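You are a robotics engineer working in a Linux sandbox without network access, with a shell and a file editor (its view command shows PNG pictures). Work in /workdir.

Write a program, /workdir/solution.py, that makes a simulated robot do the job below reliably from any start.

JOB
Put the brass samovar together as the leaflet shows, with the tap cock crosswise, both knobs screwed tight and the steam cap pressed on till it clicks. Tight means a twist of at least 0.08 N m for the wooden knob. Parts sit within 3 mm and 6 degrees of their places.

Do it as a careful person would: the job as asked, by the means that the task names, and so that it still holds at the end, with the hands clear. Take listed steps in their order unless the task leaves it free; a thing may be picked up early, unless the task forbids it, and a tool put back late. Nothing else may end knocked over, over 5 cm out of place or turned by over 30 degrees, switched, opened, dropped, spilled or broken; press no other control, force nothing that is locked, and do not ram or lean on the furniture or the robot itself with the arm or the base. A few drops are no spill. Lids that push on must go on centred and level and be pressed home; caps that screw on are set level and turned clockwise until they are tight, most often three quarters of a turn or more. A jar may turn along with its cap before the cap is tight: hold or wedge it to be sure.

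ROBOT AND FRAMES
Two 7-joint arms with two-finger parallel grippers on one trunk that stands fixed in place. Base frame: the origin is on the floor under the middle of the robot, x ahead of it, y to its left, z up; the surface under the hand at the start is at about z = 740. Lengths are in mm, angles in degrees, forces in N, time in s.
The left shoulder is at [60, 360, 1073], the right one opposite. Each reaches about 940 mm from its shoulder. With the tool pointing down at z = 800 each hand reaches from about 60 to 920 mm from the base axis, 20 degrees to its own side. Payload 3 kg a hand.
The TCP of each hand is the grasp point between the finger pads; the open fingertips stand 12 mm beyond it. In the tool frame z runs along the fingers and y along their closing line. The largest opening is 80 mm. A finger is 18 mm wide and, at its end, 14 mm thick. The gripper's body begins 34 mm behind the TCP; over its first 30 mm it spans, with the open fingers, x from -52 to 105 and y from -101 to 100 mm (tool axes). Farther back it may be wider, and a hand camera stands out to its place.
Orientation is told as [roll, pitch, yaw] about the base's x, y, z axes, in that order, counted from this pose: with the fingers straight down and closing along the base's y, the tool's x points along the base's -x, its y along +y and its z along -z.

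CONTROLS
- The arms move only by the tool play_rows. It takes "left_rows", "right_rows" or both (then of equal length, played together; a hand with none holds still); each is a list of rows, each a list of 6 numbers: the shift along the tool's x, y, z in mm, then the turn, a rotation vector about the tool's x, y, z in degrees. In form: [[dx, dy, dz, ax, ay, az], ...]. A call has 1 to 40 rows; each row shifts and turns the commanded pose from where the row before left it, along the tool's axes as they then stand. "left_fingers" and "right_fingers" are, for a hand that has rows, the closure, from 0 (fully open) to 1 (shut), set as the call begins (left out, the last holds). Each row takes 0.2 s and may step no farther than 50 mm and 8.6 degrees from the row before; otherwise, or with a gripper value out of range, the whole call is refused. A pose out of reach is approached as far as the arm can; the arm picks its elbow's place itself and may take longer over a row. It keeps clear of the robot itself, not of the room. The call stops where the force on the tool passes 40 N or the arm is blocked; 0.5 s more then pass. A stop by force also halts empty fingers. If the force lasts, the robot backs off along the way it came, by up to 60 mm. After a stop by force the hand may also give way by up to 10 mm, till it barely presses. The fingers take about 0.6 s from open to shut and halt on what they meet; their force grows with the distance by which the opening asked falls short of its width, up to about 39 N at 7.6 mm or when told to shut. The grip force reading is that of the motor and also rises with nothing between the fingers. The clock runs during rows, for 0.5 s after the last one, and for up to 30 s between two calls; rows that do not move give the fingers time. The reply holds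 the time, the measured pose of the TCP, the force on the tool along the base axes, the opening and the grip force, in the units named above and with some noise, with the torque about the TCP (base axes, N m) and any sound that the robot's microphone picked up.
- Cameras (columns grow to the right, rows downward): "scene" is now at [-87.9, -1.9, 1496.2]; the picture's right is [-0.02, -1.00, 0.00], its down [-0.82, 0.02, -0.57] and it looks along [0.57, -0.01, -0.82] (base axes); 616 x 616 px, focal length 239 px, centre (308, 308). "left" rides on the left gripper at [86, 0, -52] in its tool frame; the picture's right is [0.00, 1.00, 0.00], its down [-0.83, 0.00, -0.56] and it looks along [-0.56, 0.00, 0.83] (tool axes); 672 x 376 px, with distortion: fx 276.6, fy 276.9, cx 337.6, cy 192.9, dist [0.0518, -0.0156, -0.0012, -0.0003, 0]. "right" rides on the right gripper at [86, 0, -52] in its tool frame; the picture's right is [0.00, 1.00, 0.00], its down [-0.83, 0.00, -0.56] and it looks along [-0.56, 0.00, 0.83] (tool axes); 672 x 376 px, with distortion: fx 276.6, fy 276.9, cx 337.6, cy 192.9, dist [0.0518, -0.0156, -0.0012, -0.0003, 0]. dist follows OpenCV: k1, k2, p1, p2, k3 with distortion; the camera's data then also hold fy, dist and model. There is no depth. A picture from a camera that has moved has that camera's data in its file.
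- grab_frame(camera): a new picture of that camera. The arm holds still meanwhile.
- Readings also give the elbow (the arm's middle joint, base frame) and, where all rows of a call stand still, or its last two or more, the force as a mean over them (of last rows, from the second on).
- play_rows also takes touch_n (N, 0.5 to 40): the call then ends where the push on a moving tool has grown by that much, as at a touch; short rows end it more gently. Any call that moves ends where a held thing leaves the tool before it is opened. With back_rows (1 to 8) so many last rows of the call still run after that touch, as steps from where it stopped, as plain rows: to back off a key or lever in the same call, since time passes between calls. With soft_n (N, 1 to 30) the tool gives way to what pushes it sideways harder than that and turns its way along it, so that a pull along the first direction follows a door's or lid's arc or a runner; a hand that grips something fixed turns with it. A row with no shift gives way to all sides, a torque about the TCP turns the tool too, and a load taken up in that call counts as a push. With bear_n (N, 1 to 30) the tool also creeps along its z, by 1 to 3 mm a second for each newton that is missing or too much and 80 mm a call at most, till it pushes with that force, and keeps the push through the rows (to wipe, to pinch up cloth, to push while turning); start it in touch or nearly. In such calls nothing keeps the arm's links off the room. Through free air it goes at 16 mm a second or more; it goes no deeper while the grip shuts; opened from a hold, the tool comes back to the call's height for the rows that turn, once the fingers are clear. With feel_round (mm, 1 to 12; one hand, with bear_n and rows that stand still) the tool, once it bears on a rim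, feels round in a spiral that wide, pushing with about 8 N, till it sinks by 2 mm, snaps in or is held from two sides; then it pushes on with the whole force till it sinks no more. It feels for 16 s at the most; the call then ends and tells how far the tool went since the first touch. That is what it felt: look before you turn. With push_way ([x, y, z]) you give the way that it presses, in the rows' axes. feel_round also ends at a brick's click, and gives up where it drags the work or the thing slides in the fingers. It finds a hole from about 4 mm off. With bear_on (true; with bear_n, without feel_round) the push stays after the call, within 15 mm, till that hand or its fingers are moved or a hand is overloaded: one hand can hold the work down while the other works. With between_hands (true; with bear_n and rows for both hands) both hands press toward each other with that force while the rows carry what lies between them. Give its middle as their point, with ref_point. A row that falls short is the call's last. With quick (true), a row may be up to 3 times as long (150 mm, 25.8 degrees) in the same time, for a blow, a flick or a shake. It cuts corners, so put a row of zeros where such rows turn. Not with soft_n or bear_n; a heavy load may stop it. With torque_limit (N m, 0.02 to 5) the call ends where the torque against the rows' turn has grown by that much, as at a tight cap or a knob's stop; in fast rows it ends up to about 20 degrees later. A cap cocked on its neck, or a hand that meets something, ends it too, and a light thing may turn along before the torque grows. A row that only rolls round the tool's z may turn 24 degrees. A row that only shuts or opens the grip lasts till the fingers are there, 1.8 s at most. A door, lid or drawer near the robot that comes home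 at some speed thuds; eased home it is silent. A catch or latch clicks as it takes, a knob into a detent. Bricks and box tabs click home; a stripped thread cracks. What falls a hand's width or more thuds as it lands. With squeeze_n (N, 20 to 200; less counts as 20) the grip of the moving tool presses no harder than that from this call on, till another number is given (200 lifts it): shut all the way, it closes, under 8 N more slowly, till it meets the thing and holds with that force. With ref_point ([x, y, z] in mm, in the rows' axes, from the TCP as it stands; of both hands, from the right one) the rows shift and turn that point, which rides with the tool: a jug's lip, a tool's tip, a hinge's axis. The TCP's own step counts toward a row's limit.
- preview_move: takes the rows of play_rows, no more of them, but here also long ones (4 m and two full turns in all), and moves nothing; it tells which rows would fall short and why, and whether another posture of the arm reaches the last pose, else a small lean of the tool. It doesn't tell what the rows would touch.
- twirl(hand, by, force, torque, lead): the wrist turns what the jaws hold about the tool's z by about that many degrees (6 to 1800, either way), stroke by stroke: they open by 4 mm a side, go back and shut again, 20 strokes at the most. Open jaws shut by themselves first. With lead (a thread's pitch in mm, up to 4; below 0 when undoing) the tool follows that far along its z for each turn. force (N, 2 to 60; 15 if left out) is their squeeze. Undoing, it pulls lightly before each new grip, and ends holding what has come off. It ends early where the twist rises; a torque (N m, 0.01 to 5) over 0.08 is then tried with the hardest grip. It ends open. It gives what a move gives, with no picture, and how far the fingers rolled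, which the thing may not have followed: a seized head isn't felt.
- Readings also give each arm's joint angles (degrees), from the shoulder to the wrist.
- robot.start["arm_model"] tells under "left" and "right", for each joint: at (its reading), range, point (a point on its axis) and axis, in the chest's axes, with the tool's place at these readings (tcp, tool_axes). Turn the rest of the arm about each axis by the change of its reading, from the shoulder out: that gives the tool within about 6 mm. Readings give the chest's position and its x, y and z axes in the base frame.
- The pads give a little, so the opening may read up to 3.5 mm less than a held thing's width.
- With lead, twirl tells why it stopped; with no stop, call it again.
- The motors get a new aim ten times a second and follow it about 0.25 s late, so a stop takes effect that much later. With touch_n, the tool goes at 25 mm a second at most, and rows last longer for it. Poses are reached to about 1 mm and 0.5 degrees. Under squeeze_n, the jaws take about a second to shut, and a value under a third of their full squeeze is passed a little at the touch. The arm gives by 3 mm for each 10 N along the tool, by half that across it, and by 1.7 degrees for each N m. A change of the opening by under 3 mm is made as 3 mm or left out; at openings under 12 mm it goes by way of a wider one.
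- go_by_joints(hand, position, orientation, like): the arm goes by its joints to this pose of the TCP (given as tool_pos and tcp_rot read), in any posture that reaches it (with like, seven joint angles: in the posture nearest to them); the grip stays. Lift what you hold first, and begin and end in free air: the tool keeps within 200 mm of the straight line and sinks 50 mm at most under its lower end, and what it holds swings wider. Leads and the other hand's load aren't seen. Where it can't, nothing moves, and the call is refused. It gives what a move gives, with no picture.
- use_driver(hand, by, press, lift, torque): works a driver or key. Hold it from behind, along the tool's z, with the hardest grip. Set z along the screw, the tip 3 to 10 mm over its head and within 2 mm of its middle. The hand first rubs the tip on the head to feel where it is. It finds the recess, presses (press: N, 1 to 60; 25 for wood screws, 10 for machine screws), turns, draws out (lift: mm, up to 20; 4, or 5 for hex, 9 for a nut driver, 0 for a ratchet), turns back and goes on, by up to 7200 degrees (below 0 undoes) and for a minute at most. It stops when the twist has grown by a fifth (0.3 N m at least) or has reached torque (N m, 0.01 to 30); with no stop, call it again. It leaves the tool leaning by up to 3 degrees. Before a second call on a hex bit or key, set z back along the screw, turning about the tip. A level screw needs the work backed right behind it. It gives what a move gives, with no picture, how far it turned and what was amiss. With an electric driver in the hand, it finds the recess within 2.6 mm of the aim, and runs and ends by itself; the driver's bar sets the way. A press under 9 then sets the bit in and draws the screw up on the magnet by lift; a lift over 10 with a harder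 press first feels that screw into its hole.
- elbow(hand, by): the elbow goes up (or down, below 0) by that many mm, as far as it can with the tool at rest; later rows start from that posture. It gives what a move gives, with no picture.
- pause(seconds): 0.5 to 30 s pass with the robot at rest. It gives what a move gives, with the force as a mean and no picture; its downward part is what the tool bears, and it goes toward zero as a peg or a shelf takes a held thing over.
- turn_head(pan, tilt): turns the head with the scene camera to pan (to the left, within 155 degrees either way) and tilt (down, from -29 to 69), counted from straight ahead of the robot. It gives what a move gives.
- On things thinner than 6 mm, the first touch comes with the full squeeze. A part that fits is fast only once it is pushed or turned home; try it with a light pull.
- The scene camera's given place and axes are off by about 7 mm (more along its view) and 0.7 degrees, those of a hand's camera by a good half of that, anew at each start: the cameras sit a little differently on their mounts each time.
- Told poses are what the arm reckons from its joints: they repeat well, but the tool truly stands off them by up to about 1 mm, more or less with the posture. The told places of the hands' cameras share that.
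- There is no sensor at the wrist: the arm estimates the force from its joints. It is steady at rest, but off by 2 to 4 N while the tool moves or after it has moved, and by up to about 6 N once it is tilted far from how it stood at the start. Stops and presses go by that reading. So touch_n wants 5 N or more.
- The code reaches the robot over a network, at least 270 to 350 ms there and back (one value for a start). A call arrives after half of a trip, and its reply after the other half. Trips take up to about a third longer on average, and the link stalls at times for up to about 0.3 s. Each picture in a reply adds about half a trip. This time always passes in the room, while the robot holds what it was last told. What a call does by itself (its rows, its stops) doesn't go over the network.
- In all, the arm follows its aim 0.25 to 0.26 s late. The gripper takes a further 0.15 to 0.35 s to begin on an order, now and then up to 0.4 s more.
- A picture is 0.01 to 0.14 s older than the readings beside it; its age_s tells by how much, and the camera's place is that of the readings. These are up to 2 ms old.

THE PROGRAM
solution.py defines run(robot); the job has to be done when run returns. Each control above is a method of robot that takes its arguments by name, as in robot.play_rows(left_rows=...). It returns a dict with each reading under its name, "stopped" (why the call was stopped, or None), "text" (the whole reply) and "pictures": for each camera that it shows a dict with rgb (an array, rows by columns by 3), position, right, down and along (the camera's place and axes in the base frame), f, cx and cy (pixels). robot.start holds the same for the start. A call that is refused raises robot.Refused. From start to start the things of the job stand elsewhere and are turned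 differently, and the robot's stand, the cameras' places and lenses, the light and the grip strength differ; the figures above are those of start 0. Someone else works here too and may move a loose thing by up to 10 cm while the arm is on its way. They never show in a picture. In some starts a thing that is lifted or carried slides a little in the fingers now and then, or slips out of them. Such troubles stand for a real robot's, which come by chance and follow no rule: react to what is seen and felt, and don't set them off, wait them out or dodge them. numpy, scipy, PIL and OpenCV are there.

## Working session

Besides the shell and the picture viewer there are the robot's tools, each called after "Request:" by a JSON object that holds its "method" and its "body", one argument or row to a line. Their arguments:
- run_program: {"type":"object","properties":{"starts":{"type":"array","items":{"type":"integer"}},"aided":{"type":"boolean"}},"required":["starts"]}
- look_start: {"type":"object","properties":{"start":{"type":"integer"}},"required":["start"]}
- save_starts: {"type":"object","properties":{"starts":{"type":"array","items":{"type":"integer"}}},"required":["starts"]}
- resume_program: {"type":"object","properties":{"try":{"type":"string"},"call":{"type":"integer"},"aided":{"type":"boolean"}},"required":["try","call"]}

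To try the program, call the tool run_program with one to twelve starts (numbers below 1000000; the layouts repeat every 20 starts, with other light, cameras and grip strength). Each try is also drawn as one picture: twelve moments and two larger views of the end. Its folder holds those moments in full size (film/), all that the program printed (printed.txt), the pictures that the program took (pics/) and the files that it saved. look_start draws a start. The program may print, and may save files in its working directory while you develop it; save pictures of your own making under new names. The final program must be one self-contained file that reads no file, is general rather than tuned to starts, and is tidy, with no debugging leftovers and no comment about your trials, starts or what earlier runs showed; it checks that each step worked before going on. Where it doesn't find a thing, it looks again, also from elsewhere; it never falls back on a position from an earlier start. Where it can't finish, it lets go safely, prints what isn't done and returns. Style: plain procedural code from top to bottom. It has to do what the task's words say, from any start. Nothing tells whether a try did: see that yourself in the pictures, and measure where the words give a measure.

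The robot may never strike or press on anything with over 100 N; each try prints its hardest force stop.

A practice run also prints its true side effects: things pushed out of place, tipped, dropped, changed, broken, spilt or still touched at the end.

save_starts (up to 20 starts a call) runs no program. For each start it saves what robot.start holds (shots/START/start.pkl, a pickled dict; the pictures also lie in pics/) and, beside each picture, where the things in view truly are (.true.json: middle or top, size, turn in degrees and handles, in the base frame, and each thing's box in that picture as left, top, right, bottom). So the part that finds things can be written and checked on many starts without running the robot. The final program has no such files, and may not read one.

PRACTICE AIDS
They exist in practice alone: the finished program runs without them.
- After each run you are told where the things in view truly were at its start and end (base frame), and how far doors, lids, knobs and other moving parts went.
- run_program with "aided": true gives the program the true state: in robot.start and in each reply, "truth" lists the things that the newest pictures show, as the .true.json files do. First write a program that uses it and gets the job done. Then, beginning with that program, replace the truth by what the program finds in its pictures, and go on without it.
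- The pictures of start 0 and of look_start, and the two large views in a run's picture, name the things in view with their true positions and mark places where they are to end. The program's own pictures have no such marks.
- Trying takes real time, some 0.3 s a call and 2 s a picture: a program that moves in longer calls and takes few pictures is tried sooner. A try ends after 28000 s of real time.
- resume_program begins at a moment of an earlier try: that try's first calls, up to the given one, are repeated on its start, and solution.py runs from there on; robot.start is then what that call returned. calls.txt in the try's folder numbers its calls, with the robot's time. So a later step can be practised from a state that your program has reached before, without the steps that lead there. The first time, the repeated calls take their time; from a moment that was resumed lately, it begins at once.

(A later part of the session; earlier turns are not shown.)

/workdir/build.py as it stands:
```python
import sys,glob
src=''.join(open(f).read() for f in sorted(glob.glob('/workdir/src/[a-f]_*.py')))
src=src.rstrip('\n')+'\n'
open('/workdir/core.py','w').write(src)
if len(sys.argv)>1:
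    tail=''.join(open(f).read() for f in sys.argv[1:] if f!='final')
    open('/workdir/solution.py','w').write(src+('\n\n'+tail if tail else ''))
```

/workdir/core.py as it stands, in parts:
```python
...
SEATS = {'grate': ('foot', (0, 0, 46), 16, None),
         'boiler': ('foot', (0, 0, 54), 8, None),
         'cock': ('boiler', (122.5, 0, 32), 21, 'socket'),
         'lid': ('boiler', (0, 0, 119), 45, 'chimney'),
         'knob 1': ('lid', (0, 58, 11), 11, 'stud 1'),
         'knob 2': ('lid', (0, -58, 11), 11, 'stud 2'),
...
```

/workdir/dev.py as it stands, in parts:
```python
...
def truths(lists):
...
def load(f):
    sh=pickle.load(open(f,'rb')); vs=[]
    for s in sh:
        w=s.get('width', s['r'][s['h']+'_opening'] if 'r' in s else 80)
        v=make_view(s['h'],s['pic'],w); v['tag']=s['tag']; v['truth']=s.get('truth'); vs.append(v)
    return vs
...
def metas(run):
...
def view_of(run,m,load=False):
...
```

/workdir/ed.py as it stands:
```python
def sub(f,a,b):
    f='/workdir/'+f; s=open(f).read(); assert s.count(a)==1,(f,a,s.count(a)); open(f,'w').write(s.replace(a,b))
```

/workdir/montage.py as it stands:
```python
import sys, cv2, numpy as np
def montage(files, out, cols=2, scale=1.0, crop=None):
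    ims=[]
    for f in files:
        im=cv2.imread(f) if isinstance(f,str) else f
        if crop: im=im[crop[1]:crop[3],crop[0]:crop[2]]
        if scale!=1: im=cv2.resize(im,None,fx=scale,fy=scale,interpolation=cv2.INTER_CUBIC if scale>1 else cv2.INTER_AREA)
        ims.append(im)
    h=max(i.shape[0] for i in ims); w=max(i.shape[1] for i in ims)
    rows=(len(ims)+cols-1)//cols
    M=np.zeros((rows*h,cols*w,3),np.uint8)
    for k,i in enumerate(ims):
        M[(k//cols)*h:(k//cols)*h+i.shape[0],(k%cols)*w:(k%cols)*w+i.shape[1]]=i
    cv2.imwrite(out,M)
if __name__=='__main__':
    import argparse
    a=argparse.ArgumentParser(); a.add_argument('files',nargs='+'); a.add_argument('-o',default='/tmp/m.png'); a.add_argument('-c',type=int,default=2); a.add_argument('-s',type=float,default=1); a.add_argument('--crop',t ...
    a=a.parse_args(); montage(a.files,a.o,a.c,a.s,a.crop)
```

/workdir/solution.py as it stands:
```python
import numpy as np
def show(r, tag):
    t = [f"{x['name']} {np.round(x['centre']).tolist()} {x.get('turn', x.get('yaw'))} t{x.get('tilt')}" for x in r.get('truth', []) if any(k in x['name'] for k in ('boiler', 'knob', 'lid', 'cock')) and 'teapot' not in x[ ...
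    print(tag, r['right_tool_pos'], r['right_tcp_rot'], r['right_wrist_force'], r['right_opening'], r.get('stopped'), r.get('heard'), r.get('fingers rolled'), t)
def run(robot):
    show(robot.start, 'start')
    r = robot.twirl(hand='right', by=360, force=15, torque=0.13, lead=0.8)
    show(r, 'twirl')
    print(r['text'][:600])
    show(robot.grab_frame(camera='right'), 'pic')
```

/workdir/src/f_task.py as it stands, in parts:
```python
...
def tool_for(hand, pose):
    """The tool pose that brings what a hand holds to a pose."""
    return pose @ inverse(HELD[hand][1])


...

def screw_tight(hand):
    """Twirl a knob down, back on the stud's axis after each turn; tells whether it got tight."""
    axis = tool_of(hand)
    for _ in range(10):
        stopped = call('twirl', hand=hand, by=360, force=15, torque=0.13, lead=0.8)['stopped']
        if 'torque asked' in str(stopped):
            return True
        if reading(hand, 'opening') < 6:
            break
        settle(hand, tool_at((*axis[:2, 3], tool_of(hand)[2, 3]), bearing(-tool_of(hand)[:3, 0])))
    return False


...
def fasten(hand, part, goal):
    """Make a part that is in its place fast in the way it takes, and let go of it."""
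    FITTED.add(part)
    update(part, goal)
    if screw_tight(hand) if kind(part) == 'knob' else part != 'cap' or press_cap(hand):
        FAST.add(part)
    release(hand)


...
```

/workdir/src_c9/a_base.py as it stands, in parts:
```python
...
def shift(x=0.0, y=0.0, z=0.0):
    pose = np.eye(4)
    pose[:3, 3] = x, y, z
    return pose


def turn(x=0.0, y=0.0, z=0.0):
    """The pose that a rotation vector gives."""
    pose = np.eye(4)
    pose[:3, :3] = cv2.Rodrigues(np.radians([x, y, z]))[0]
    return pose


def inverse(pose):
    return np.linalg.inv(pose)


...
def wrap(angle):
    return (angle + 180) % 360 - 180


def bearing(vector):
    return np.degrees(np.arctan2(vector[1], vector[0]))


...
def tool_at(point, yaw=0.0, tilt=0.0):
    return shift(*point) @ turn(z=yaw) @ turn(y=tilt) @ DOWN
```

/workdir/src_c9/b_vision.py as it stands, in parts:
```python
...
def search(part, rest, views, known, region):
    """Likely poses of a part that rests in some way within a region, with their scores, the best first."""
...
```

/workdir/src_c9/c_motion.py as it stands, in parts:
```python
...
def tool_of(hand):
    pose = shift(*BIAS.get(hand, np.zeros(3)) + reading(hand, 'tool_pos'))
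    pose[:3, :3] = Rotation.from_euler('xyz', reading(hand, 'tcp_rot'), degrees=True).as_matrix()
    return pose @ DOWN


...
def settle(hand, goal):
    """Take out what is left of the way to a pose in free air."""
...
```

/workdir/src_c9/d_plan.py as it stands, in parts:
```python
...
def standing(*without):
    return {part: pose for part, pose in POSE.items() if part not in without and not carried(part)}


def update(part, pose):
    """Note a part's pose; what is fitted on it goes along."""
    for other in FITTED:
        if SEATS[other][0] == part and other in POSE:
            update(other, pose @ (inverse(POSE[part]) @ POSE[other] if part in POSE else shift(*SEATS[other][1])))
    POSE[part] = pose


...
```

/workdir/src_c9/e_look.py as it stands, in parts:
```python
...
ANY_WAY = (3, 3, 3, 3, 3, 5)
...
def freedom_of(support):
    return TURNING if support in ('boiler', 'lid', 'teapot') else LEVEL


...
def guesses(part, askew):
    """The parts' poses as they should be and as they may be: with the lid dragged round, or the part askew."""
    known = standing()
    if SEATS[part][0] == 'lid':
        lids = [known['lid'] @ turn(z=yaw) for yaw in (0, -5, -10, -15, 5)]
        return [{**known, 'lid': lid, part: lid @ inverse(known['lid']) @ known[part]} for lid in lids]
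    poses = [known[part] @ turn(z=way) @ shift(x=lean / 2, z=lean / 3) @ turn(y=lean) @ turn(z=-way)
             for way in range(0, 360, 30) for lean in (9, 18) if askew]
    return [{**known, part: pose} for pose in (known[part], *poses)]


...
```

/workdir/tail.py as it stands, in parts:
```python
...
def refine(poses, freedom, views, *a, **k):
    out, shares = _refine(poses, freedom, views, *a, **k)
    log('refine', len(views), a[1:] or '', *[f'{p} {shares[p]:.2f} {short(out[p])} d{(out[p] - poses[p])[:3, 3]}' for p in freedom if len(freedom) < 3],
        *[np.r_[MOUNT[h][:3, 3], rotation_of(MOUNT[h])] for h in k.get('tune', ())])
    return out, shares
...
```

View /workdir/runs/029_start168/film.png

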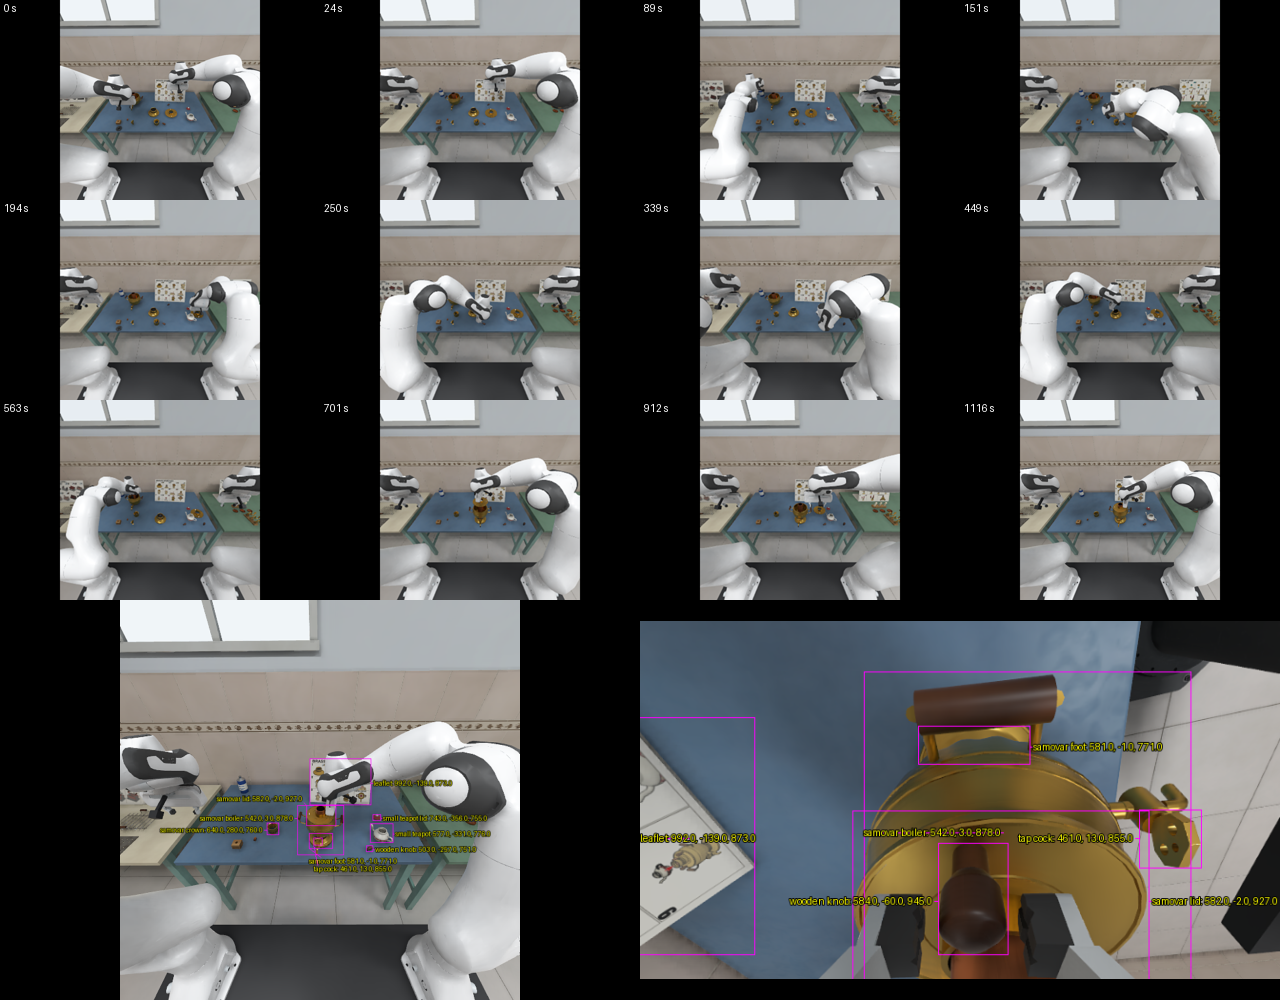

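```bash
cd /workdir && sed -n '/^def pairs\|^def outline\|^def contrast\|^def refine\|^def edge_\|^def match/,/^def search/p' src/b_vision.py | head -150; grep -n "^def " src/b_vision.py
```

```text
def outline(view, part, poses, label):
    """The stretches of a part's outline that can be seen, piece by piece."""
    eye = camera_of(view)[:3, 3]
    near = {name: pose for name, pose in poses.items() if length(pose[:2, 3] - poses[part][:2, 3]) < 300}
    others = pieces_of(near) + view['fingers']
    spots = [project(view, apply(pose, shape['points'])) for shape, pose in others]
    fingers = cover(view, view['fingers'], 2)
    stretches = []
    for shape in SHAPES[kind(part)]:
        if not shape['label'].startswith(label) or (shape['colour'] == 'hole' and lean_of(poses[part]) > 45):
            continue
        points, pixels, normals = contour(view, shape, poses[part], 2.5)
        seen = in_picture(view, pixels, 5)
        if not seen.any():
            continue
        world = apply(poses[part], points)
        low, high = pixels.min(0) - 3, pixels.max(0) + 3
        alike = []
        for (other, pose), spot in zip(others, spots):
            if (other is shape and pose is poses[part]) or (spot.min(0) > high).any() or (spot.max(0) < low).any():
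                continue
            if other['colour'] == shape['colour']:
                alike.append((other, pose))
            if not (shape['colour'] == 'hole' and pose is poses[part]):
                seen &= ~hidden(world, eye, other, pose)
        behind = np.maximum(cover(view, alike), fingers if part in dict(HELD.values()) else 0)
        seen &= sample(behind, pixels + 2.5 * normals) < 0.3
        if seen.any():
            stretches.append((shape['colour'], points[seen], pixels[seen], normals[seen]))
    return stretches


def find_edges(view, stretches, reach):
    """The steepest fall of each piece's colour across its outline: points, edge pixels, normals."""
    steps = np.arange(-reach - 1.5, reach + 1.51, 0.5)
    found = [np.zeros((0, 7))]
    for colour, points, pixels, normals in stretches:
        profile = sample(view['edges'][colour], pixels[:, None] + steps[:, None] * normals[:, None])
        fall, places = profile[:, :-4] - profile[:, 4:], steps[2:-2]
        best = (fall * (1 - 0.3 * (places / reach) ** 2))[:, 1:-1].argmax(1) + 1
        before, peak, after = (fall[np.arange(len(best)), best + k] for k in (-1, 0, 1))
        offsets = places[best] + 0.25 * (before - after) / np.minimum(before - 2 * peak + after, -1e-6)
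        good = (peak > 0.045) & (np.abs(offsets - places[best]) < 0.5) & in_picture(view, pixels, reach + 2)
        found.append(np.c_[points, pixels + offsets[:, None] * normals, normals][good])
    found = np.vstack(found)
    return found[:, :3], found[:, 3:5], found[:, 5:]


def refine(poses, freedom, views, reaches=(6, 4, 2.5, 2), label='', tune=()):
    """Fit poses to the edges in the views, and with tune also those hands' camera mounts.

    freedom gives each fitted part's likely error along and about the base axes (0: fixed).
    Returns the poses and, for each fitted part, the share of its outline that lies on edges.
    """
    poses, first = dict(poses), dict(poses)
    spread = np.array(list(freedom.values()) + [(3, 3, 8, 0.5, 0.5, 0.5)] * len(tune), float)
    slots = {name: index for index, name in enumerate([*freedom, *tune])}
    mounts = {hand: MOUNT.get(hand, np.eye(4)) for hand in HANDS}

    def unpack(values):
        changes = np.zeros(spread.shape)
        changes[spread > 0] = values[1:] * spread[spread > 0]
        return ({part: nudge(first[part], changes[slots[part]]) for part in freedom},
                {hand: mounts[hand] @ nudge(np.eye(4), changes[slots[hand]]) for hand in tune})

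    def misfits(values):
        trial, tuned = unpack(values)
        return [((project(view, apply(trial[part], points),
                          view['camera'] @ tuned.get(view['hand'], mounts[view['hand']])) - pixels)
                 * normals).sum(1) + 0.15 * values[0] for part, view, points, pixels, normals in marks]

    values = np.zeros(1 + np.count_nonzero(spread))
    for reach in reaches:
        marks, counts = [], dict.fromkeys(freedom, 0)
        for part in freedom:
            for view in views:
                stretches = outline(view, part, poses, label)
                counts[part] += sum(len(stretch[1]) for stretch in stretches)
                marks.append((part, view, *find_edges(view, stretches, reach)))
        scale = max(0.4, reach / 5)
        for _ in range(3):
            errors = np.concatenate(misfits(values))
            slopes = np.array([np.concatenate(misfits(values + step)) - errors
                               for step in np.eye(len(values)) * 0.01]).T / 0.01
            weights = 0.5 / (scale ** 2 + errors ** 2)
            values = values - np.linalg.solve(slopes.T * weights @ slopes + np.eye(len(values)),
                                              slopes.T * weights @ errors + values)
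        trial, tuned = unpack(values)
        poses.update(trial)
        MOUNT.update(tuned)
    shares = dict.fromkeys(freedom, 0.0)
    for mark, errors in zip(marks, misfits(values)):
        shares[mark[0]] += np.count_nonzero(np.abs(errors) < 1.2) / (counts[mark[0]] + 8)
    return poses, shares


def contrast(part, poses, views, label):
    """How well the colours fall off across the outline of a part's labelled pieces."""
    falls = [sample(view['edges'][colour], pixels - 1.5 * normals)
             - sample(view['edges'][colour], pixels + 1.5 * normals)
             for view in views for colour, _, pixels, normals in outline(view, part, poses, label)]
    return np.clip(np.concatenate(falls + [np.zeros(8)]), -0.25, 0.25).mean()


# ---------------------------------------------------------------- finding parts by colour

def free_pixels(view, poses):
    return 1 - cover(view, pieces_of(poses) + view['fingers'], 3)


def match(part, trials, shifts, views, frees, depth):
    """The best of the trial poses and shifts, by the part's colour inside its outline and none outside."""
    best = (0.0, trials[0])
    shapes = [shape for shape in SHAPES[kind(part)] if shape['colour'] not in ('hole', 'steel')]
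    for pose in trials:
        total, weight = np.zeros(len(shifts)), np.full(len(shifts), 6.0)
        for view, free in zip(views, frees):
            own = cover(view, [(shape, pose) for shape in shapes])
            for shape in shapes:
                points, pixels, normals = contour(view, shape, pose, 2 * depth)
                keep = sample(own, pixels + 2 * normals) < 0.5
                inward = min(depth, np.ptp(pixels, axis=0).min() / 3)
                pixels = project(view, apply(pose, points[keep])[None] + shifts[:, None])
                inside, outside = pixels - inward * normals[keep], pixels + depth * normals[keep]
                valid = sample(free, inside) * sample(free, outside)
                fits = sample(view['areas'][shape['colour']], inside) * sample(view['areas']['table'], outside)
                total += (valid * fits).sum(1)
                weight += valid.sum(1)
        index = (total / weight).argmax()
        if total[index] / weight[index] > best[0]:
            best = (total[index] / weight[index], shift(*shifts[index]) @ pose)
    return best


def grid(radius, count):
    return block(np.linspace(-radius, radius, count), np.linspace(-radius, radius, count), [0])


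GROUND = np.stack(np.meshgrid(np.arange(240, 1140, 4.0), np.arange(-760, 800, 4.0), [0.0],
                              indexing='ij'), -1)[:, :, 0]


def ground_map(views, frees, colour, height):
    """For each spot of the table, how much the views show a colour at that height, and how many see it."""
    total, weight = 0, 0
    for view, free in zip(views, frees):
        pixels = project(view, GROUND + (0, 0, TABLE + height))
        valid = sample(free, pixels)
        total, weight = total + valid * sample(view['areas'][colour], pixels), weight + valid
    return total / (weight + 0.2), weight
4:def ramp(values, low, high):
8:def finger_pieces(width):
16:def channels(hand, picture):
25:def make_view(hand, picture, width):
53:def camera_of(view):
57:def project(view, points, camera=None):
73:def sample(image, pixels):
78:def pieces_of(poses):
82:def cover(view, pieces, margin=0):
92:def hidden(points, eye, shape, pose):
102:def contour(view, shape, pose, spacing):
116:def in_picture(view, pixels, margin):
123:def outline(view, part, poses, label):
155:def find_edges(view, stretches, reach):
171:def refine(poses, freedom, views, reaches=(6, 4, 2.5, 2), label='', tune=()):
219:def contrast(part, poses, views, label):
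229:def free_pixels(view, poses):
233:def match(part, trials, shifts, views, frees, depth):
257:def grid(radius, count):
265:def ground_map(views, frees, colour, height):
275:def table_top(views):
286:def search(part, rest, views, known, region):
```

```bash
cd /workdir && cat dev.py; cat tail.py | head -80
```

```text
import pickle,time,sys,glob
from core import *
from montage import montage
np.set_printoptions(precision=2,suppress=True,linewidth=200)
NAMES={'samovar foot':'foot','fire grate':'grate','samovar boiler':'boiler','tap cock':'cock','samovar lid':'lid','samovar crown':'crown','small teapot':'teapot','small teapot lid':'teapot lid','wooden knob':'knob','steam cap':'cap'}
def true_pose(t):
    k=NAMES[t['name']]; c=np.array(t['centre']); yaw=t['yaw']; z=t['foot_top_z'][0]
    if k in LYING and t['tilt']>45:
        return shift(*c)@turn(z=yaw)@turn(y=t['tilt'])@shift(z=-t['size'][2]/2)
    off,d={'boiler':(-40.3,-90),'lid':(0,-90),'cock':(0,90),'teapot':(0,270)}.get(k,(0,0))
    T=shift(c[0],c[1],c[2]-t['size'][2]/2)@turn(z=yaw+d)@shift(x=off)
    return T@shift(y=3.7) if k=='teapot' else T
def truths(lists):
    out={}
    for l in lists:
        for t in l or []:
            if t['name'] in NAMES:
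                k=NAMES[t['name']]; T=true_pose(t)
                if k=='knob':
                    k='knob 1' if 'knob 1' not in out or length(out['knob 1'][:3,3]-T[:3,3])<8 else 'knob 2'
                out[k]=T
    return out
def old_tool(s): return s['tool'] if 'tool' in s else np.vstack([np.c_[s['pose'][1],s['pose'][0]],[0,0,0,1]])
def load(f):
    sh=pickle.load(open(f,'rb')); vs=[]
    for s in sh:
        w=s.get('width', s['r'][s['h']+'_opening'] if 'r' in s else 80)
        v=make_view(s['h'],s['pic'],w); v['tag']=s['tag']; v['truth']=s.get('truth'); vs.append(v)
    return vs
def draw(view,poses,parts=None,scale=2,crop=None,reach=3,label='',txt='',fingers=False):
    im=cv2.resize(np.ascontiguousarray(view['picture']['rgb'][:,:,::-1]),None,fx=scale,fy=scale,interpolation=cv2.INTER_CUBIC)
    allp=[]
    for p in parts or poses:
        st=outline(view,p,poses,label)
        for c,P,uv,n in st:
            allp.append(uv)
            for q in (uv+.5)*scale-.5: cv2.circle(im,tuple(int(round(v)) for v in q),1 if scale>1.5 else 0,(0,255,0),-1)
        if reach:
            P,uv,n=find_edges(view,st,reach)
            for q in (uv+.5)*scale-.5: cv2.circle(im,tuple(int(round(v)) for v in q),1 if scale>3 else 0,(255,0,255),-1)
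    if fingers:
        m=cv2.resize(cover(view,view['fingers']),None,fx=scale,fy=scale); cs,_=cv2.findContours((m>.5).astype(np.uint8),0,1); cv2.drawContours(im,cs,-1,(0,255,255),1)
    if crop:
        c=(np.vstack(allp).min(0)+np.vstack(allp).max(0))/2*scale if allp else np.array([336,188.])*scale
        im=cv2.getRectSubPix(im,(crop,crop),tuple(np.round(c)+.5))
    im=cv2.rotate(im,cv2.ROTATE_180); cv2.putText(im,txt,(3,14),0,0.45,(0,255,255),1)
    return im
def yaw_of(k,T): return bearing(T[:3,2]) if k in LYING and lean_of(T)>45 else bearing(T[:3,0])
def diff(k,T,G):
    m=[0,0,{'knob':17,'cap':11}.get(k,0)]
    d=apply(T,m)-apply(G,m); y=wrap(yaw_of(k,T)-yaw_of(k,G))
    if k=='cock': y=wrap(2*y)/2
    if k in('foot','grate','crown','teapot lid'): y=0
    return np.r_[d,y]
import os
def metas(run):
    M=pickle.load(open(f'runs/{run}/meta.pkl','rb')); fs=sorted((f for f in glob.glob(f'runs/{run}/pics/*.png') if not os.path.basename(f).startswith('000')),key=lambda f:int(os.path.basename(f).split('_')[0]))
    for m,f in zip(M,fs[-len(M):]): m['file']=f
    GAINS.clear()
    for h in HANDS:
        m=[m for m in M if m['h']==h][:1]
        if os.environ.get('NOWB'): GAINS[h]=np.ones(3,np.float32)
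        elif m: channels(h,{'rgb':cv2.imread(m[0]['file'])[:,:,::-1]})
    return M
def view_of(run,m,load=False):
    pic=dict(m['pic']); pic['rgb']=cv2.imread(m['file'])[:,:,::-1]
    v=make_view(m['h'],pic,m['width'])
    for d,k in ((POSE,'POSE'),(HELD,'HELD'),(MOUNT,'MOUNT')): d.clear(); d.update(m[k])
    FITTED.clear(); FITTED.update(m['FITTED'])
    if load and m['h'] in HELD: p,hold=HELD[m['h']]; v['fingers']+=pieces_of({p:m['tool']@hold})
    v['truth']=m['truth']; v['tag']=m['tag']
    return v
# ---- debug tail
import pickle, traceback, time
np.set_printoptions(precision=1, suppress=True, linewidth=220)
DBG = {'n': 0, 'shots': [], 'stack': [], 'truth': {}}
LOG = open('log.txt', 'w')
def log(*a):
    print(f"{LINK['readings'].get('clock', 0):6.0f} #{DBG['n']}", ' ' * len(DBG['stack']), *a, file=LOG, flush=True)
def short(v):
    if isinstance(v, np.ndarray) and v.shape == (4, 4): return f'<{v[0,3]:.1f} {v[1,3]:.1f} {v[2,3]:.1f} y{bearing(v[:3,0]):.1f} l{lean_of(v):.1f}>'
    if isinstance(v, np.ndarray): return str(v) if v.size < 8 else f'arr{v.shape}'
    if isinstance(v, (float, np.floating)): return f'{v:.2f}'
    if isinstance(v, dict): return 'view' if 'picture' in v else '{' + ' '.join(f'{k}:{short(x)}' for k, x in v.items()) + '}' if len(v) < 3 else '{..}'
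    if isinstance(v, (list, tuple)): return '(' + ' '.join(short(x) for x in v) + ')' if len(v) < 6 else f'[{len(v)}]'
    return str(v)
def traced(name):
    f = globals()[name]
    def g(*a, **k):
        log('>' + name, *[short(x) for x in a]); DBG['stack'].append(name + ':' + ','.join(x for x in a if isinstance(x, str)))
        try: r = f(*a, **k)
        except Trouble as e: log('!TROUBLE', e); raise
        except Exception as e: log('!ERROR', traceback.format_exc()[-900:]); print('ERROR', repr(e)); raise
        finally: DBG['stack'].pop()
        if r is not None: log('<' + name, short(r))
        return r
    globals()[name] = g
for _n in DEBUG_NAMES if 'DEBUG_NAMES' in globals() else 'take_stock calibrate locate find_seat inspect grasp pick release lower set_down set_aside rearrange hand_over hover insert insert_cock spout_end screw_tight press_cap press put_right fit choose_site let_go note_drop identify turn_lid meeting untwist find_samovar prepare_site squeeze look_closer lift_boiler_off under_boiler assemble'.split():
    if _n in globals(): traced(_n)
_refine = refine
def refine(poses, freedom, views, *a, **k):
    out, shares = _refine(poses, freedom, views, *a, **k)
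    log('refine', len(views), a[1:] or '', *[f'{p} {shares[p]:.2f} {short(out[p])} d{(out[p] - poses[p])[:3, 3]}' for p in freedom if len(freedom) < 3],
        *[np.r_[MOUNT[h][:3, 3], rotation_of(MOUNT[h])] for h in k.get('tune', ())])
    return out, shares
_search = search
def search(part, *a):
    r = _search(part, *a); log('search', part, short(r)); return r
_call = call
def call(control, **k):
    r = _call(control, **k); DBG['n'] += 1
    for t in r.get('truth') or []: DBG['truth'][t['name'] + (str(round(t['centre'][2] / 100)) + str(round(t['centre'][1] / 30)) if 'knob' in t['name'] else '')] = t
    if control != 'grab_frame':
        h = k.get('hand') or ('left' if 'left_rows' in k else 'right')
        odd = {x: v for x, v in r.items() if not x.startswith(('left_', 'right_', 'chest', 'head')) and "allow a turn" not in x and x not in ("clock", "text", "truth", "pictures") and v is not None}
        log('  .', control[:5], h[0], len(k.get(h + '_rows', [])), {x: v for x, v in k.items() if not x.endswith('rows') and x != 'hand'} or '', short(tool_of(h)), 'F', np.array(r[h + '_wrist_force']),
            'o', r[h + '_opening'], 'j', [round(r[h + '_joint angles'][i]) for i in (0, 2, 6)], round(posture(h, tool_of(h))[3]), odd or '', r['text'] if control == 'twirl' and r.get('fingers rolled', 0) < 350 else '')
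    else: DBG['last'] = r.get('truth')
    return r
_snap = snap
def snap(hand, *a):
    v = _snap(hand, *a)
    DBG['shots'].append(dict(n=DBG['n'] + 1, h=hand, pic={k: x for k, x in v['picture'].items() if k != 'rgb'}, tool=v['tool'], width=reading(hand, 'opening'), tag='/'.join(DBG['stack']),
                             truth=DBG['last'], POSE=dict(POSE), HELD=dict(HELD), FITTED=list(FITTED), MOUNT=dict(MOUNT), other=tool_of(OTHER[hand]), other_width=reading(OTHER[hand], 'opening')))
    log('snap', len(DBG['shots']) - 1, hand)
    return v
_run = run
def run(robot):
    t = time.time()
    try: _run(robot)
    except Exception: print(traceback.format_exc()[-700:]); log(traceback.format_exc())
    pickle.dump(DBG['shots'], open('meta.pkl', 'wb')); pickle.dump((ROOM, POSE), open('room.pkl', 'wb'))
    print('END', len(STEPS), LINK['readings']['clock'], f'real {time.time() - t:.0f}')
```

```bash
cd /workdir && cat > t32.py <<'EOF'
# believed vs true yaw of boiler / lid at each find_seat/inspect's end
from dev import *
for run in sorted(os.listdir('runs')):
    if run[:3] not in ('021','027','028'): continue
    try: M=pickle.load(open(f'runs/{run}/meta.pkl','rb'))
    except Exception: continue
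    out=[]; last={}
    for m,nx in zip(M,M[1:]):
        T=truths([m['truth']]); last.update(T)
        if m['tag']!=nx['tag'] and ('inspect' in m['tag'] or 'find_seat' in m['tag']) and 'boiler' in nx['FITTED'] and 'boiler' in nx['POSE']:
            part=m['tag'].split(',')[-1]
            if SEATS[part][0]=='boiler' or part=='boiler':
                out.append(f"{part[:2]}{wrap(bearing(nx['POSE']['boiler'][:3,0])-bearing(last['boiler'][:3,0])):+.0f}")
    e=lambda k: wrap(2*(bearing(last[k][:3,0])-bearing(last['boiler'][:3,0])))/2 if k in last else 99
    print(run[:3],run[9:],' '.join(out),'| end lid %.0f cock %.0f teapot %.0f'%(e('lid'),e('cock'),e('teapot')))
EOF
python3 build.py tail.py && python3 t32.py
```

```text
021 136  | end lid -64 cock -64 teapot 52
021 137 bo+0 co+1 co+0 li-0 li+0 li+0 co+0 cr-0 cr+0 | end lid -1 cock 0 teapot 0
021 138 bo-0 co-0 co+0 li+0 li+0 li-0 co-0 co+1 cr+0 cr+0 | end lid 0 cock 3 teapot 3
021 139 bo+0 co+0 co+0 li-0 li-0 li+0 co-0 cr-0 cr-0 | end lid 1 cock 0 teapot -1
021 140 bo-1 co-0 co-0 li-1 li-1 li-0 co+0 cr+0 cr+0 | end lid 1 cock 0 teapot -0
021 141 bo+0 co+0 co+1 li+0 li+0 li+1 co+1 cr+0 cr+0 | end lid 2 cock 1 teapot 1
021 142 bo-0 co+0 co-0 li-1 li-0 li-0 co-0 cr-1 cr-1 | end lid -1 cock -2 teapot -1
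021 143 bo-0 co-0 co-0 co-0 li-1 li-1 li-0 co-0 cr-0 cr-0 cr-1 | end lid 0 cock 3 teapot -1
021 145 bo-0 co-0 co-0 li-0 li+0 li+0 li+0 co-0 co-0 cr-0 cr-0 | end lid -2 cock -0 teapot -0
021 146 bo-0 co+0 co+0 co+0 li+0 li+0 li-1 co+0 co+1 cr+0 cr+0 cr+1 cr+0 | end lid 2 cock -2 teapot -5
021 150 bo-0 co-0 co-1 li-1 li-0 li+1 co+1 cr+1 cr+1 | end lid 3 cock 1 teapot 0
021 152 bo+0 co+0 co-0 li-0 li-0 li-0 co-0 cr-0 cr-0 co-0 | end lid 1 cock -3 teapot -0
027 160 bo+0 co+0 co+0 co-0 li-1 li-0 li+1 co+0 cr+1 cr+0 | end lid -2 cock 0 teapot 0
027 161 bo-0 co+0 co+0 li+0 li+0 li-0 co-0 cr-0 cr-0 | end lid -3 cock 1 teapot 0
027 162 bo-0 co-0 co+0 li+0 li+0 li-0 co-0 cr-0 cr-1 | end lid 1 cock -1 teapot -1
027 163 bo-0 co-0 co+0 li+0 li+0 li-0 li-0 co-0 cr-0 cr-0 cr-1 | end lid -1 cock -3 teapot -1
027 164 bo+0 co-0 co-0 li-0 li-0 li-0 co-0 cr-1 cr-1 | end lid -1 cock -1 teapot -1
027 165  | end lid 80 cock 32 teapot 83
027 166 bo+0 co+0 co+0 li+0 li+0 li-0 co-0 cr-0 cr-0 | end lid 3 cock 1 teapot 0
027 167 bo+0 co+0 co+0 li+0 li+0 li+1 li-0 co-1 cr-0 cr-0 | end lid 3 cock 2 teapot 0
027 168 bo-0 co-0 co-0 li-0 li-0 | end lid -2 cock 13 teapot -53
027 169 bo+0 co+0 co+0 li+0 li-0 li+0 li+1 co+0 cr+0 cr+0 | end lid 0 cock 0 teapot 0
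027 170 bo-0 co-0 co+0 li-0 li+0 li+0 | end lid 3 cock 1 teapot -26
027 171 bo-0 co+0 co-0 li-0 li-0 li+0 co+0 cr-0 cr+0 | end lid 0 cock 1 teapot 1
028 165 bo+1 co+1 co+0 li-0 li-0 li-1 co+0 cr-1 cr-0 co+0 | end lid 1 cock 0 teapot 0
028 168 bo+0 co-0 co-0 li-0 li+6 li+7 | end lid 22 cock -58 teapot -56
028 170 bo+0 co-0 co+0 li+0 li+0 li-0 co-0 co-0 cr-0 cr-0 | end lid -1 cock 0 teapot 0
028 172 bo+0 co+0 co-1 li-1 li-0 bo-0 li-0 co-0 cr-0 cr-0 co-0 | end lid 1 cock -2 teapot 0
028 173 bo-0 co-0 co-1 li-1 bo-0 li-0 li+0 co-0 cr+0 cr+0 | end lid -1 cock -0 teapot -0
028 174  | end lid 4 cock 85 teapot 26
028 175 bo+0 co-0 co-0 li-0 li+0 bo+0 li+1 li+1 co+0 cr+1 cr+0 | end lid 1 cock -1 teapot 1
028 176 bo-0 co+0 co+0 li+0 li+0 li-0 bo+0 cr+0 cr-0 | end lid -1 cock -1 teapot -1
028 177 bo+0 co+0 co-0 li-0 li-0 li+1 co+0 cr-0 cr+0 | end lid 3 cock 1 teapot 0
028 178 bo-0 co-0 co-0 li-0 li-0 bo+0 li-0 li+0 co-0 cr-0 cr-0 | end lid 1 cock 1 teapot 0
028 179 bo-0 co-0 co-0 li-0 li+0 li-0 li-0 co-0 cr-0 cr-0 | end lid 0 cock 0 teapot -0
028 183 bo-1 co-0 co+0 co+0 li-0 li+2 li-0 li-0 co+0 cr-1 cr-1 co-0 | end lid -1 cock 2 teapot -1
```

```bash
cd /workdir && python3 - <<'EOF'
from ed import sub
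sub('src/e_look.py', '''    """The parts' poses as they should be and as they may be: with the lid dragged round, or the part askew."""
    known = standing()
    if SEATS[part][0] == 'lid':
        lids = [known['lid'] @ turn(z=yaw) for yaw in (0, -5, -10, -15, 5)]
        return [{**known, 'lid': lid, part: lid @ inverse(known['lid']) @ known[part]} for lid in lids]
    poses = [known[part] @ turn(z=way) @ shift(x=lean / 2, z=lean / 3) @ turn(y=lean) @ turn(z=-way)
             for way in range(0, 360, 30) for lean in (9, 18) if askew]
    return [{**known, part: pose} for pose in (known[part], *poses)]
''', '''    """The parts' poses as they should be and as they may be: with the support dragged round, or the part askew."""
    known, support = standing(), SEATS[part][0]
    drags = [known[support] @ turn(z=yaw) @ inverse(known[support])
             for yaw in {'lid': (0, -5, -10, -15, -22, 5), 'boiler': (0, -8, 8)}.get(support, [0])]
    along = [support] if part == 'lid' else [support, part]
    poses = [known[part] @ turn(z=way) @ shift(x=lean / 2, z=lean / 3) @ turn(y=lean) @ turn(z=-way)
             for way in range(0, 360, 30) for lean in (9, 18) if askew and support != 'lid']
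    return ([{**known, **{name: drag @ known[name] for name in along}} for drag in drags]
            + [{**known, part: pose} for pose in poses])
''')
EOF
python3 build.py tail.py && cat > t33.py <<'EOF'
# replay inspect's first fit on logged views
from dev import *
for run in sys.argv[1:]:
    M=metas(run)
    i=0
    while i<len(M)-1:
        m=M[i]
        if 'inspect' in m['tag'].split('/')[-1] and M[i+1]['tag']==m['tag']:
            part=m['tag'].split(',')[-1]; sup=SEATS[part][0]
            if sup=='boiler':
                vs=[view_of(run,M[i]),view_of(run,M[i+1])]
                T=truths([M[i]['truth'],M[i+1]['truth']])
                t=time.time()
                fits=[refine(g,{part:ANY_WAY,sup:freedom_of(sup)},vs,(8,6,4,2.5,2)) for g in guesses(part,False)]
                print(run,i,part,' | '.join(f"{sum(s.values()):.2f} {wrap(bearing(p['boiler'][:3,0])-bearing(T['boiler'][:3,0])):+.1f}" for p,s in fits),f'{time.time()-t:.1f}s')
            i+=2
        else: i+=1
EOF
python3 t33.py 028_start168 028_start183 028_start172 027_start163
```

```text
028_start168 66 cock 1.24 -0.1 | 0.39 -5.8 | 0.37 +5.5 0.8s
028_start168 86 lid 1.34 +6.6 | 1.44 -1.1 | 1.25 +14.7 1.0s
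028_start183 47 cock 1.32 +0.1 | 0.45 -6.4 | 0.40 +5.7 0.8s
028_start183 67 lid 1.40 -0.2 | 1.20 -5.3 | 1.21 +5.2 1.1s
028_start183 127 lid 1.16 -0.4 | 1.05 -6.1 | 1.00 +5.1 1.1s
028_start183 129 lid 1.17 -0.5 | 0.98 -8.6 | 1.03 +8.1 1.1s
028_start183 131 cock 1.29 +0.1 | 0.45 -5.9 | 0.36 +5.5 0.9s
028_start183 138 crown 1.40 -0.6 | 1.16 -4.0 | 1.11 +3.0 1.0s
028_start183 154 cock 1.32 -0.0 | 0.46 -5.2 | 0.46 +5.0 1.0s
028_start183 156 cock 1.45 +0.1 | 0.47 -3.5 | 0.54 +4.2 1.1s
028_start172 43 cock 1.36 -0.5 | 0.44 -7.0 | 0.60 +5.0 0.9s
028_start172 50 lid 1.53 -0.4 | 1.30 -5.2 | 1.32 +4.0 1.1s
028_start172 109 lid 1.18 -0.4 | 1.05 -3.5 | 1.00 +6.7 1.1s
028_start172 111 cock 1.29 -0.2 | 0.38 -7.0 | 0.58 +5.4 0.9s
028_start172 118 crown 1.49 -0.4 | 1.26 -3.9 | 1.22 +3.2 0.9s
028_start172 134 cock 1.42 -0.2 | 0.44 -4.7 | 0.63 +5.0 1.1s
028_start172 136 cock 1.49 +0.2 | 0.45 -5.9 | 0.48 +4.4 1.0s
027_start163 93 cock 1.31 +0.2 | 0.41 -5.6 | 0.47 +6.1 0.8s
027_start163 100 lid 1.47 +0.3 | 1.26 -7.1 | 1.32 +7.1 1.1s
027_start163 151 lid 1.18 -0.3 | 1.00 -7.1 | 1.03 +5.4 1.1s
027_start163 153 lid 1.18 -0.3 | 1.05 -5.8 | 1.06 +4.9 1.0s
027_start163 155 cock 1.29 -0.3 | 0.31 -6.4 | 0.43 +5.6 0.8s
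027_start163 175 crown 1.37 -0.8 | 1.22 -4.4 | 1.28 +2.8 0.9s
027_start163 193 cock 1.35 -0.0 | 0.38 -5.3 | 0.60 +3.6 0.9s
```

```bash
cd /workdir && python3 - <<'EOF'
from ed import sub
sub('src/f_task.py', '''def screw_tight(hand):
    """Twirl a knob down, back on the stud's axis after each turn; tells whether it got tight."""
    axis = tool_of(hand)
''', '''def screw_tight(hand, goal):
    """Twirl a knob down, each turn from over its stud and clear of the lid's collar; tells whether it got tight."""
    spot = (*tool_of(hand)[:2, 3], tool_for(hand, goal)[2, 3] + 2.5)
''')
sub('src/f_task.py', "settle(hand, tool_at((*axis[:2, 3], tool_of(hand)[2, 3]), bearing(-tool_of(hand)[:3, 0])))", "settle(hand, tool_at(spot, bearing(-tool_of(hand)[:3, 0])))")
sub('src/f_task.py', "if screw_tight(hand) if", "if screw_tight(hand, goal) if")
EOF
cat > t34.py <<'EOF'
import re,glob
rows=[]
for run in sorted(glob.glob('runs/02[78]_start*')):
    prev=None
    for l in open(run+'/log.txt'):
        m=re.search(r'\. (\w+) ([lr]) .*?<(\S+) (\S+) (\S+) y(\S+) l(\S+)>.* j \[(.*?), (.*?), (.*?)\]',l)
        if not m: continue
        if m.group(1)=='twirl':
            r=re.search(r"rolled': (\S+), 'strokes': (\d+)",l)
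            d=(float(m.group(6))-float(prev.group(6))+180)%360-180
            if r and (r.group(1)!='360.0' or abs(d)>3): rows.append(f"{m.group(2)} j{prev.group(10)} rolled {r.group(1)[:-2]}/{r.group(2)} d{d:+.0f}")
        prev=m
print(' | '.join(rows))
EOF
python3 t34.py
```

```text
r j-39 rolled 324/5 d-2 | r j-54 rolled 2/2 d-13 | l j-48 rolled 32/2 d-45 | l j-60 rolled 338/5 d-2 | l j-42 rolled 302/4 d-116 | r j-28 rolled 324/5 d+3 | l j-43 rolled 341/5 d+2 | r j-35 rolled 333/5 d+0 | l j-60 rolled 323/5 d-2 | l j-55 rolled 112/2 d-74 | l j-60 rolled 2/2 d-14 | l j-60 rolled 329/5 d-0 | l j-40 rolled 350/5 d+4 | l j-45 rolled 341/5 d-2 | l j-41 rolled 350/5 d+2 | r j-43 rolled 333/5 d-1 | l j-53 rolled 341/5 d+5 | r j-59 rolled 350/5 d+8 | r j-36 rolled 333/5 d+5 | l j-60 rolled 333/5 d-3 | l j-56 rolled 347/5 d+2 | l j-43 rolled 341/5 d+4 | r j-46 rolled 2/2 d-9 | r j-46 rolled 150/2 d+30 | l j-44 rolled 341/5 d+15 | r j-32 rolled 2/2 d-10 | l j-58 rolled 333/5 d-0 | l j-54 rolled 1/2 d-7 | r j-39 rolled 324/5 d-0 | l j-53 rolled 341/5 d-1 | r j-45 rolled 333/5 d+3 | l j-42 rolled 360/3 d+180 | l j-206 rolled 312/5 d+52 | r j-38 rolled 333/5 d+3 | r j-30 rolled 324/5 d+4 | r j-42 rolled 333/5 d-2 | r j-32 rolled 324/5 d-1 | l j-56 rolled 333/5 d+1 | l j-39 rolled 360/3 d-180 | l j-209 rolled 319/4 d+55 | r j-48 rolled 266/3 d-102 | r j50 rolled 54/3 d+99 | l j-30 rolled 360/3 d+180 | l j-202 rolled 319/4 d+52 | r j-37 rolled 2/2 d-10 | l j-59 rolled 32/2 d-44
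```

```bash
cd /workdir && python3 build.py tail.py && python3 -c "import ast;ast.parse(open('solution.py').read())" && grep -c "test drop" solution.py
```

```text
0
```

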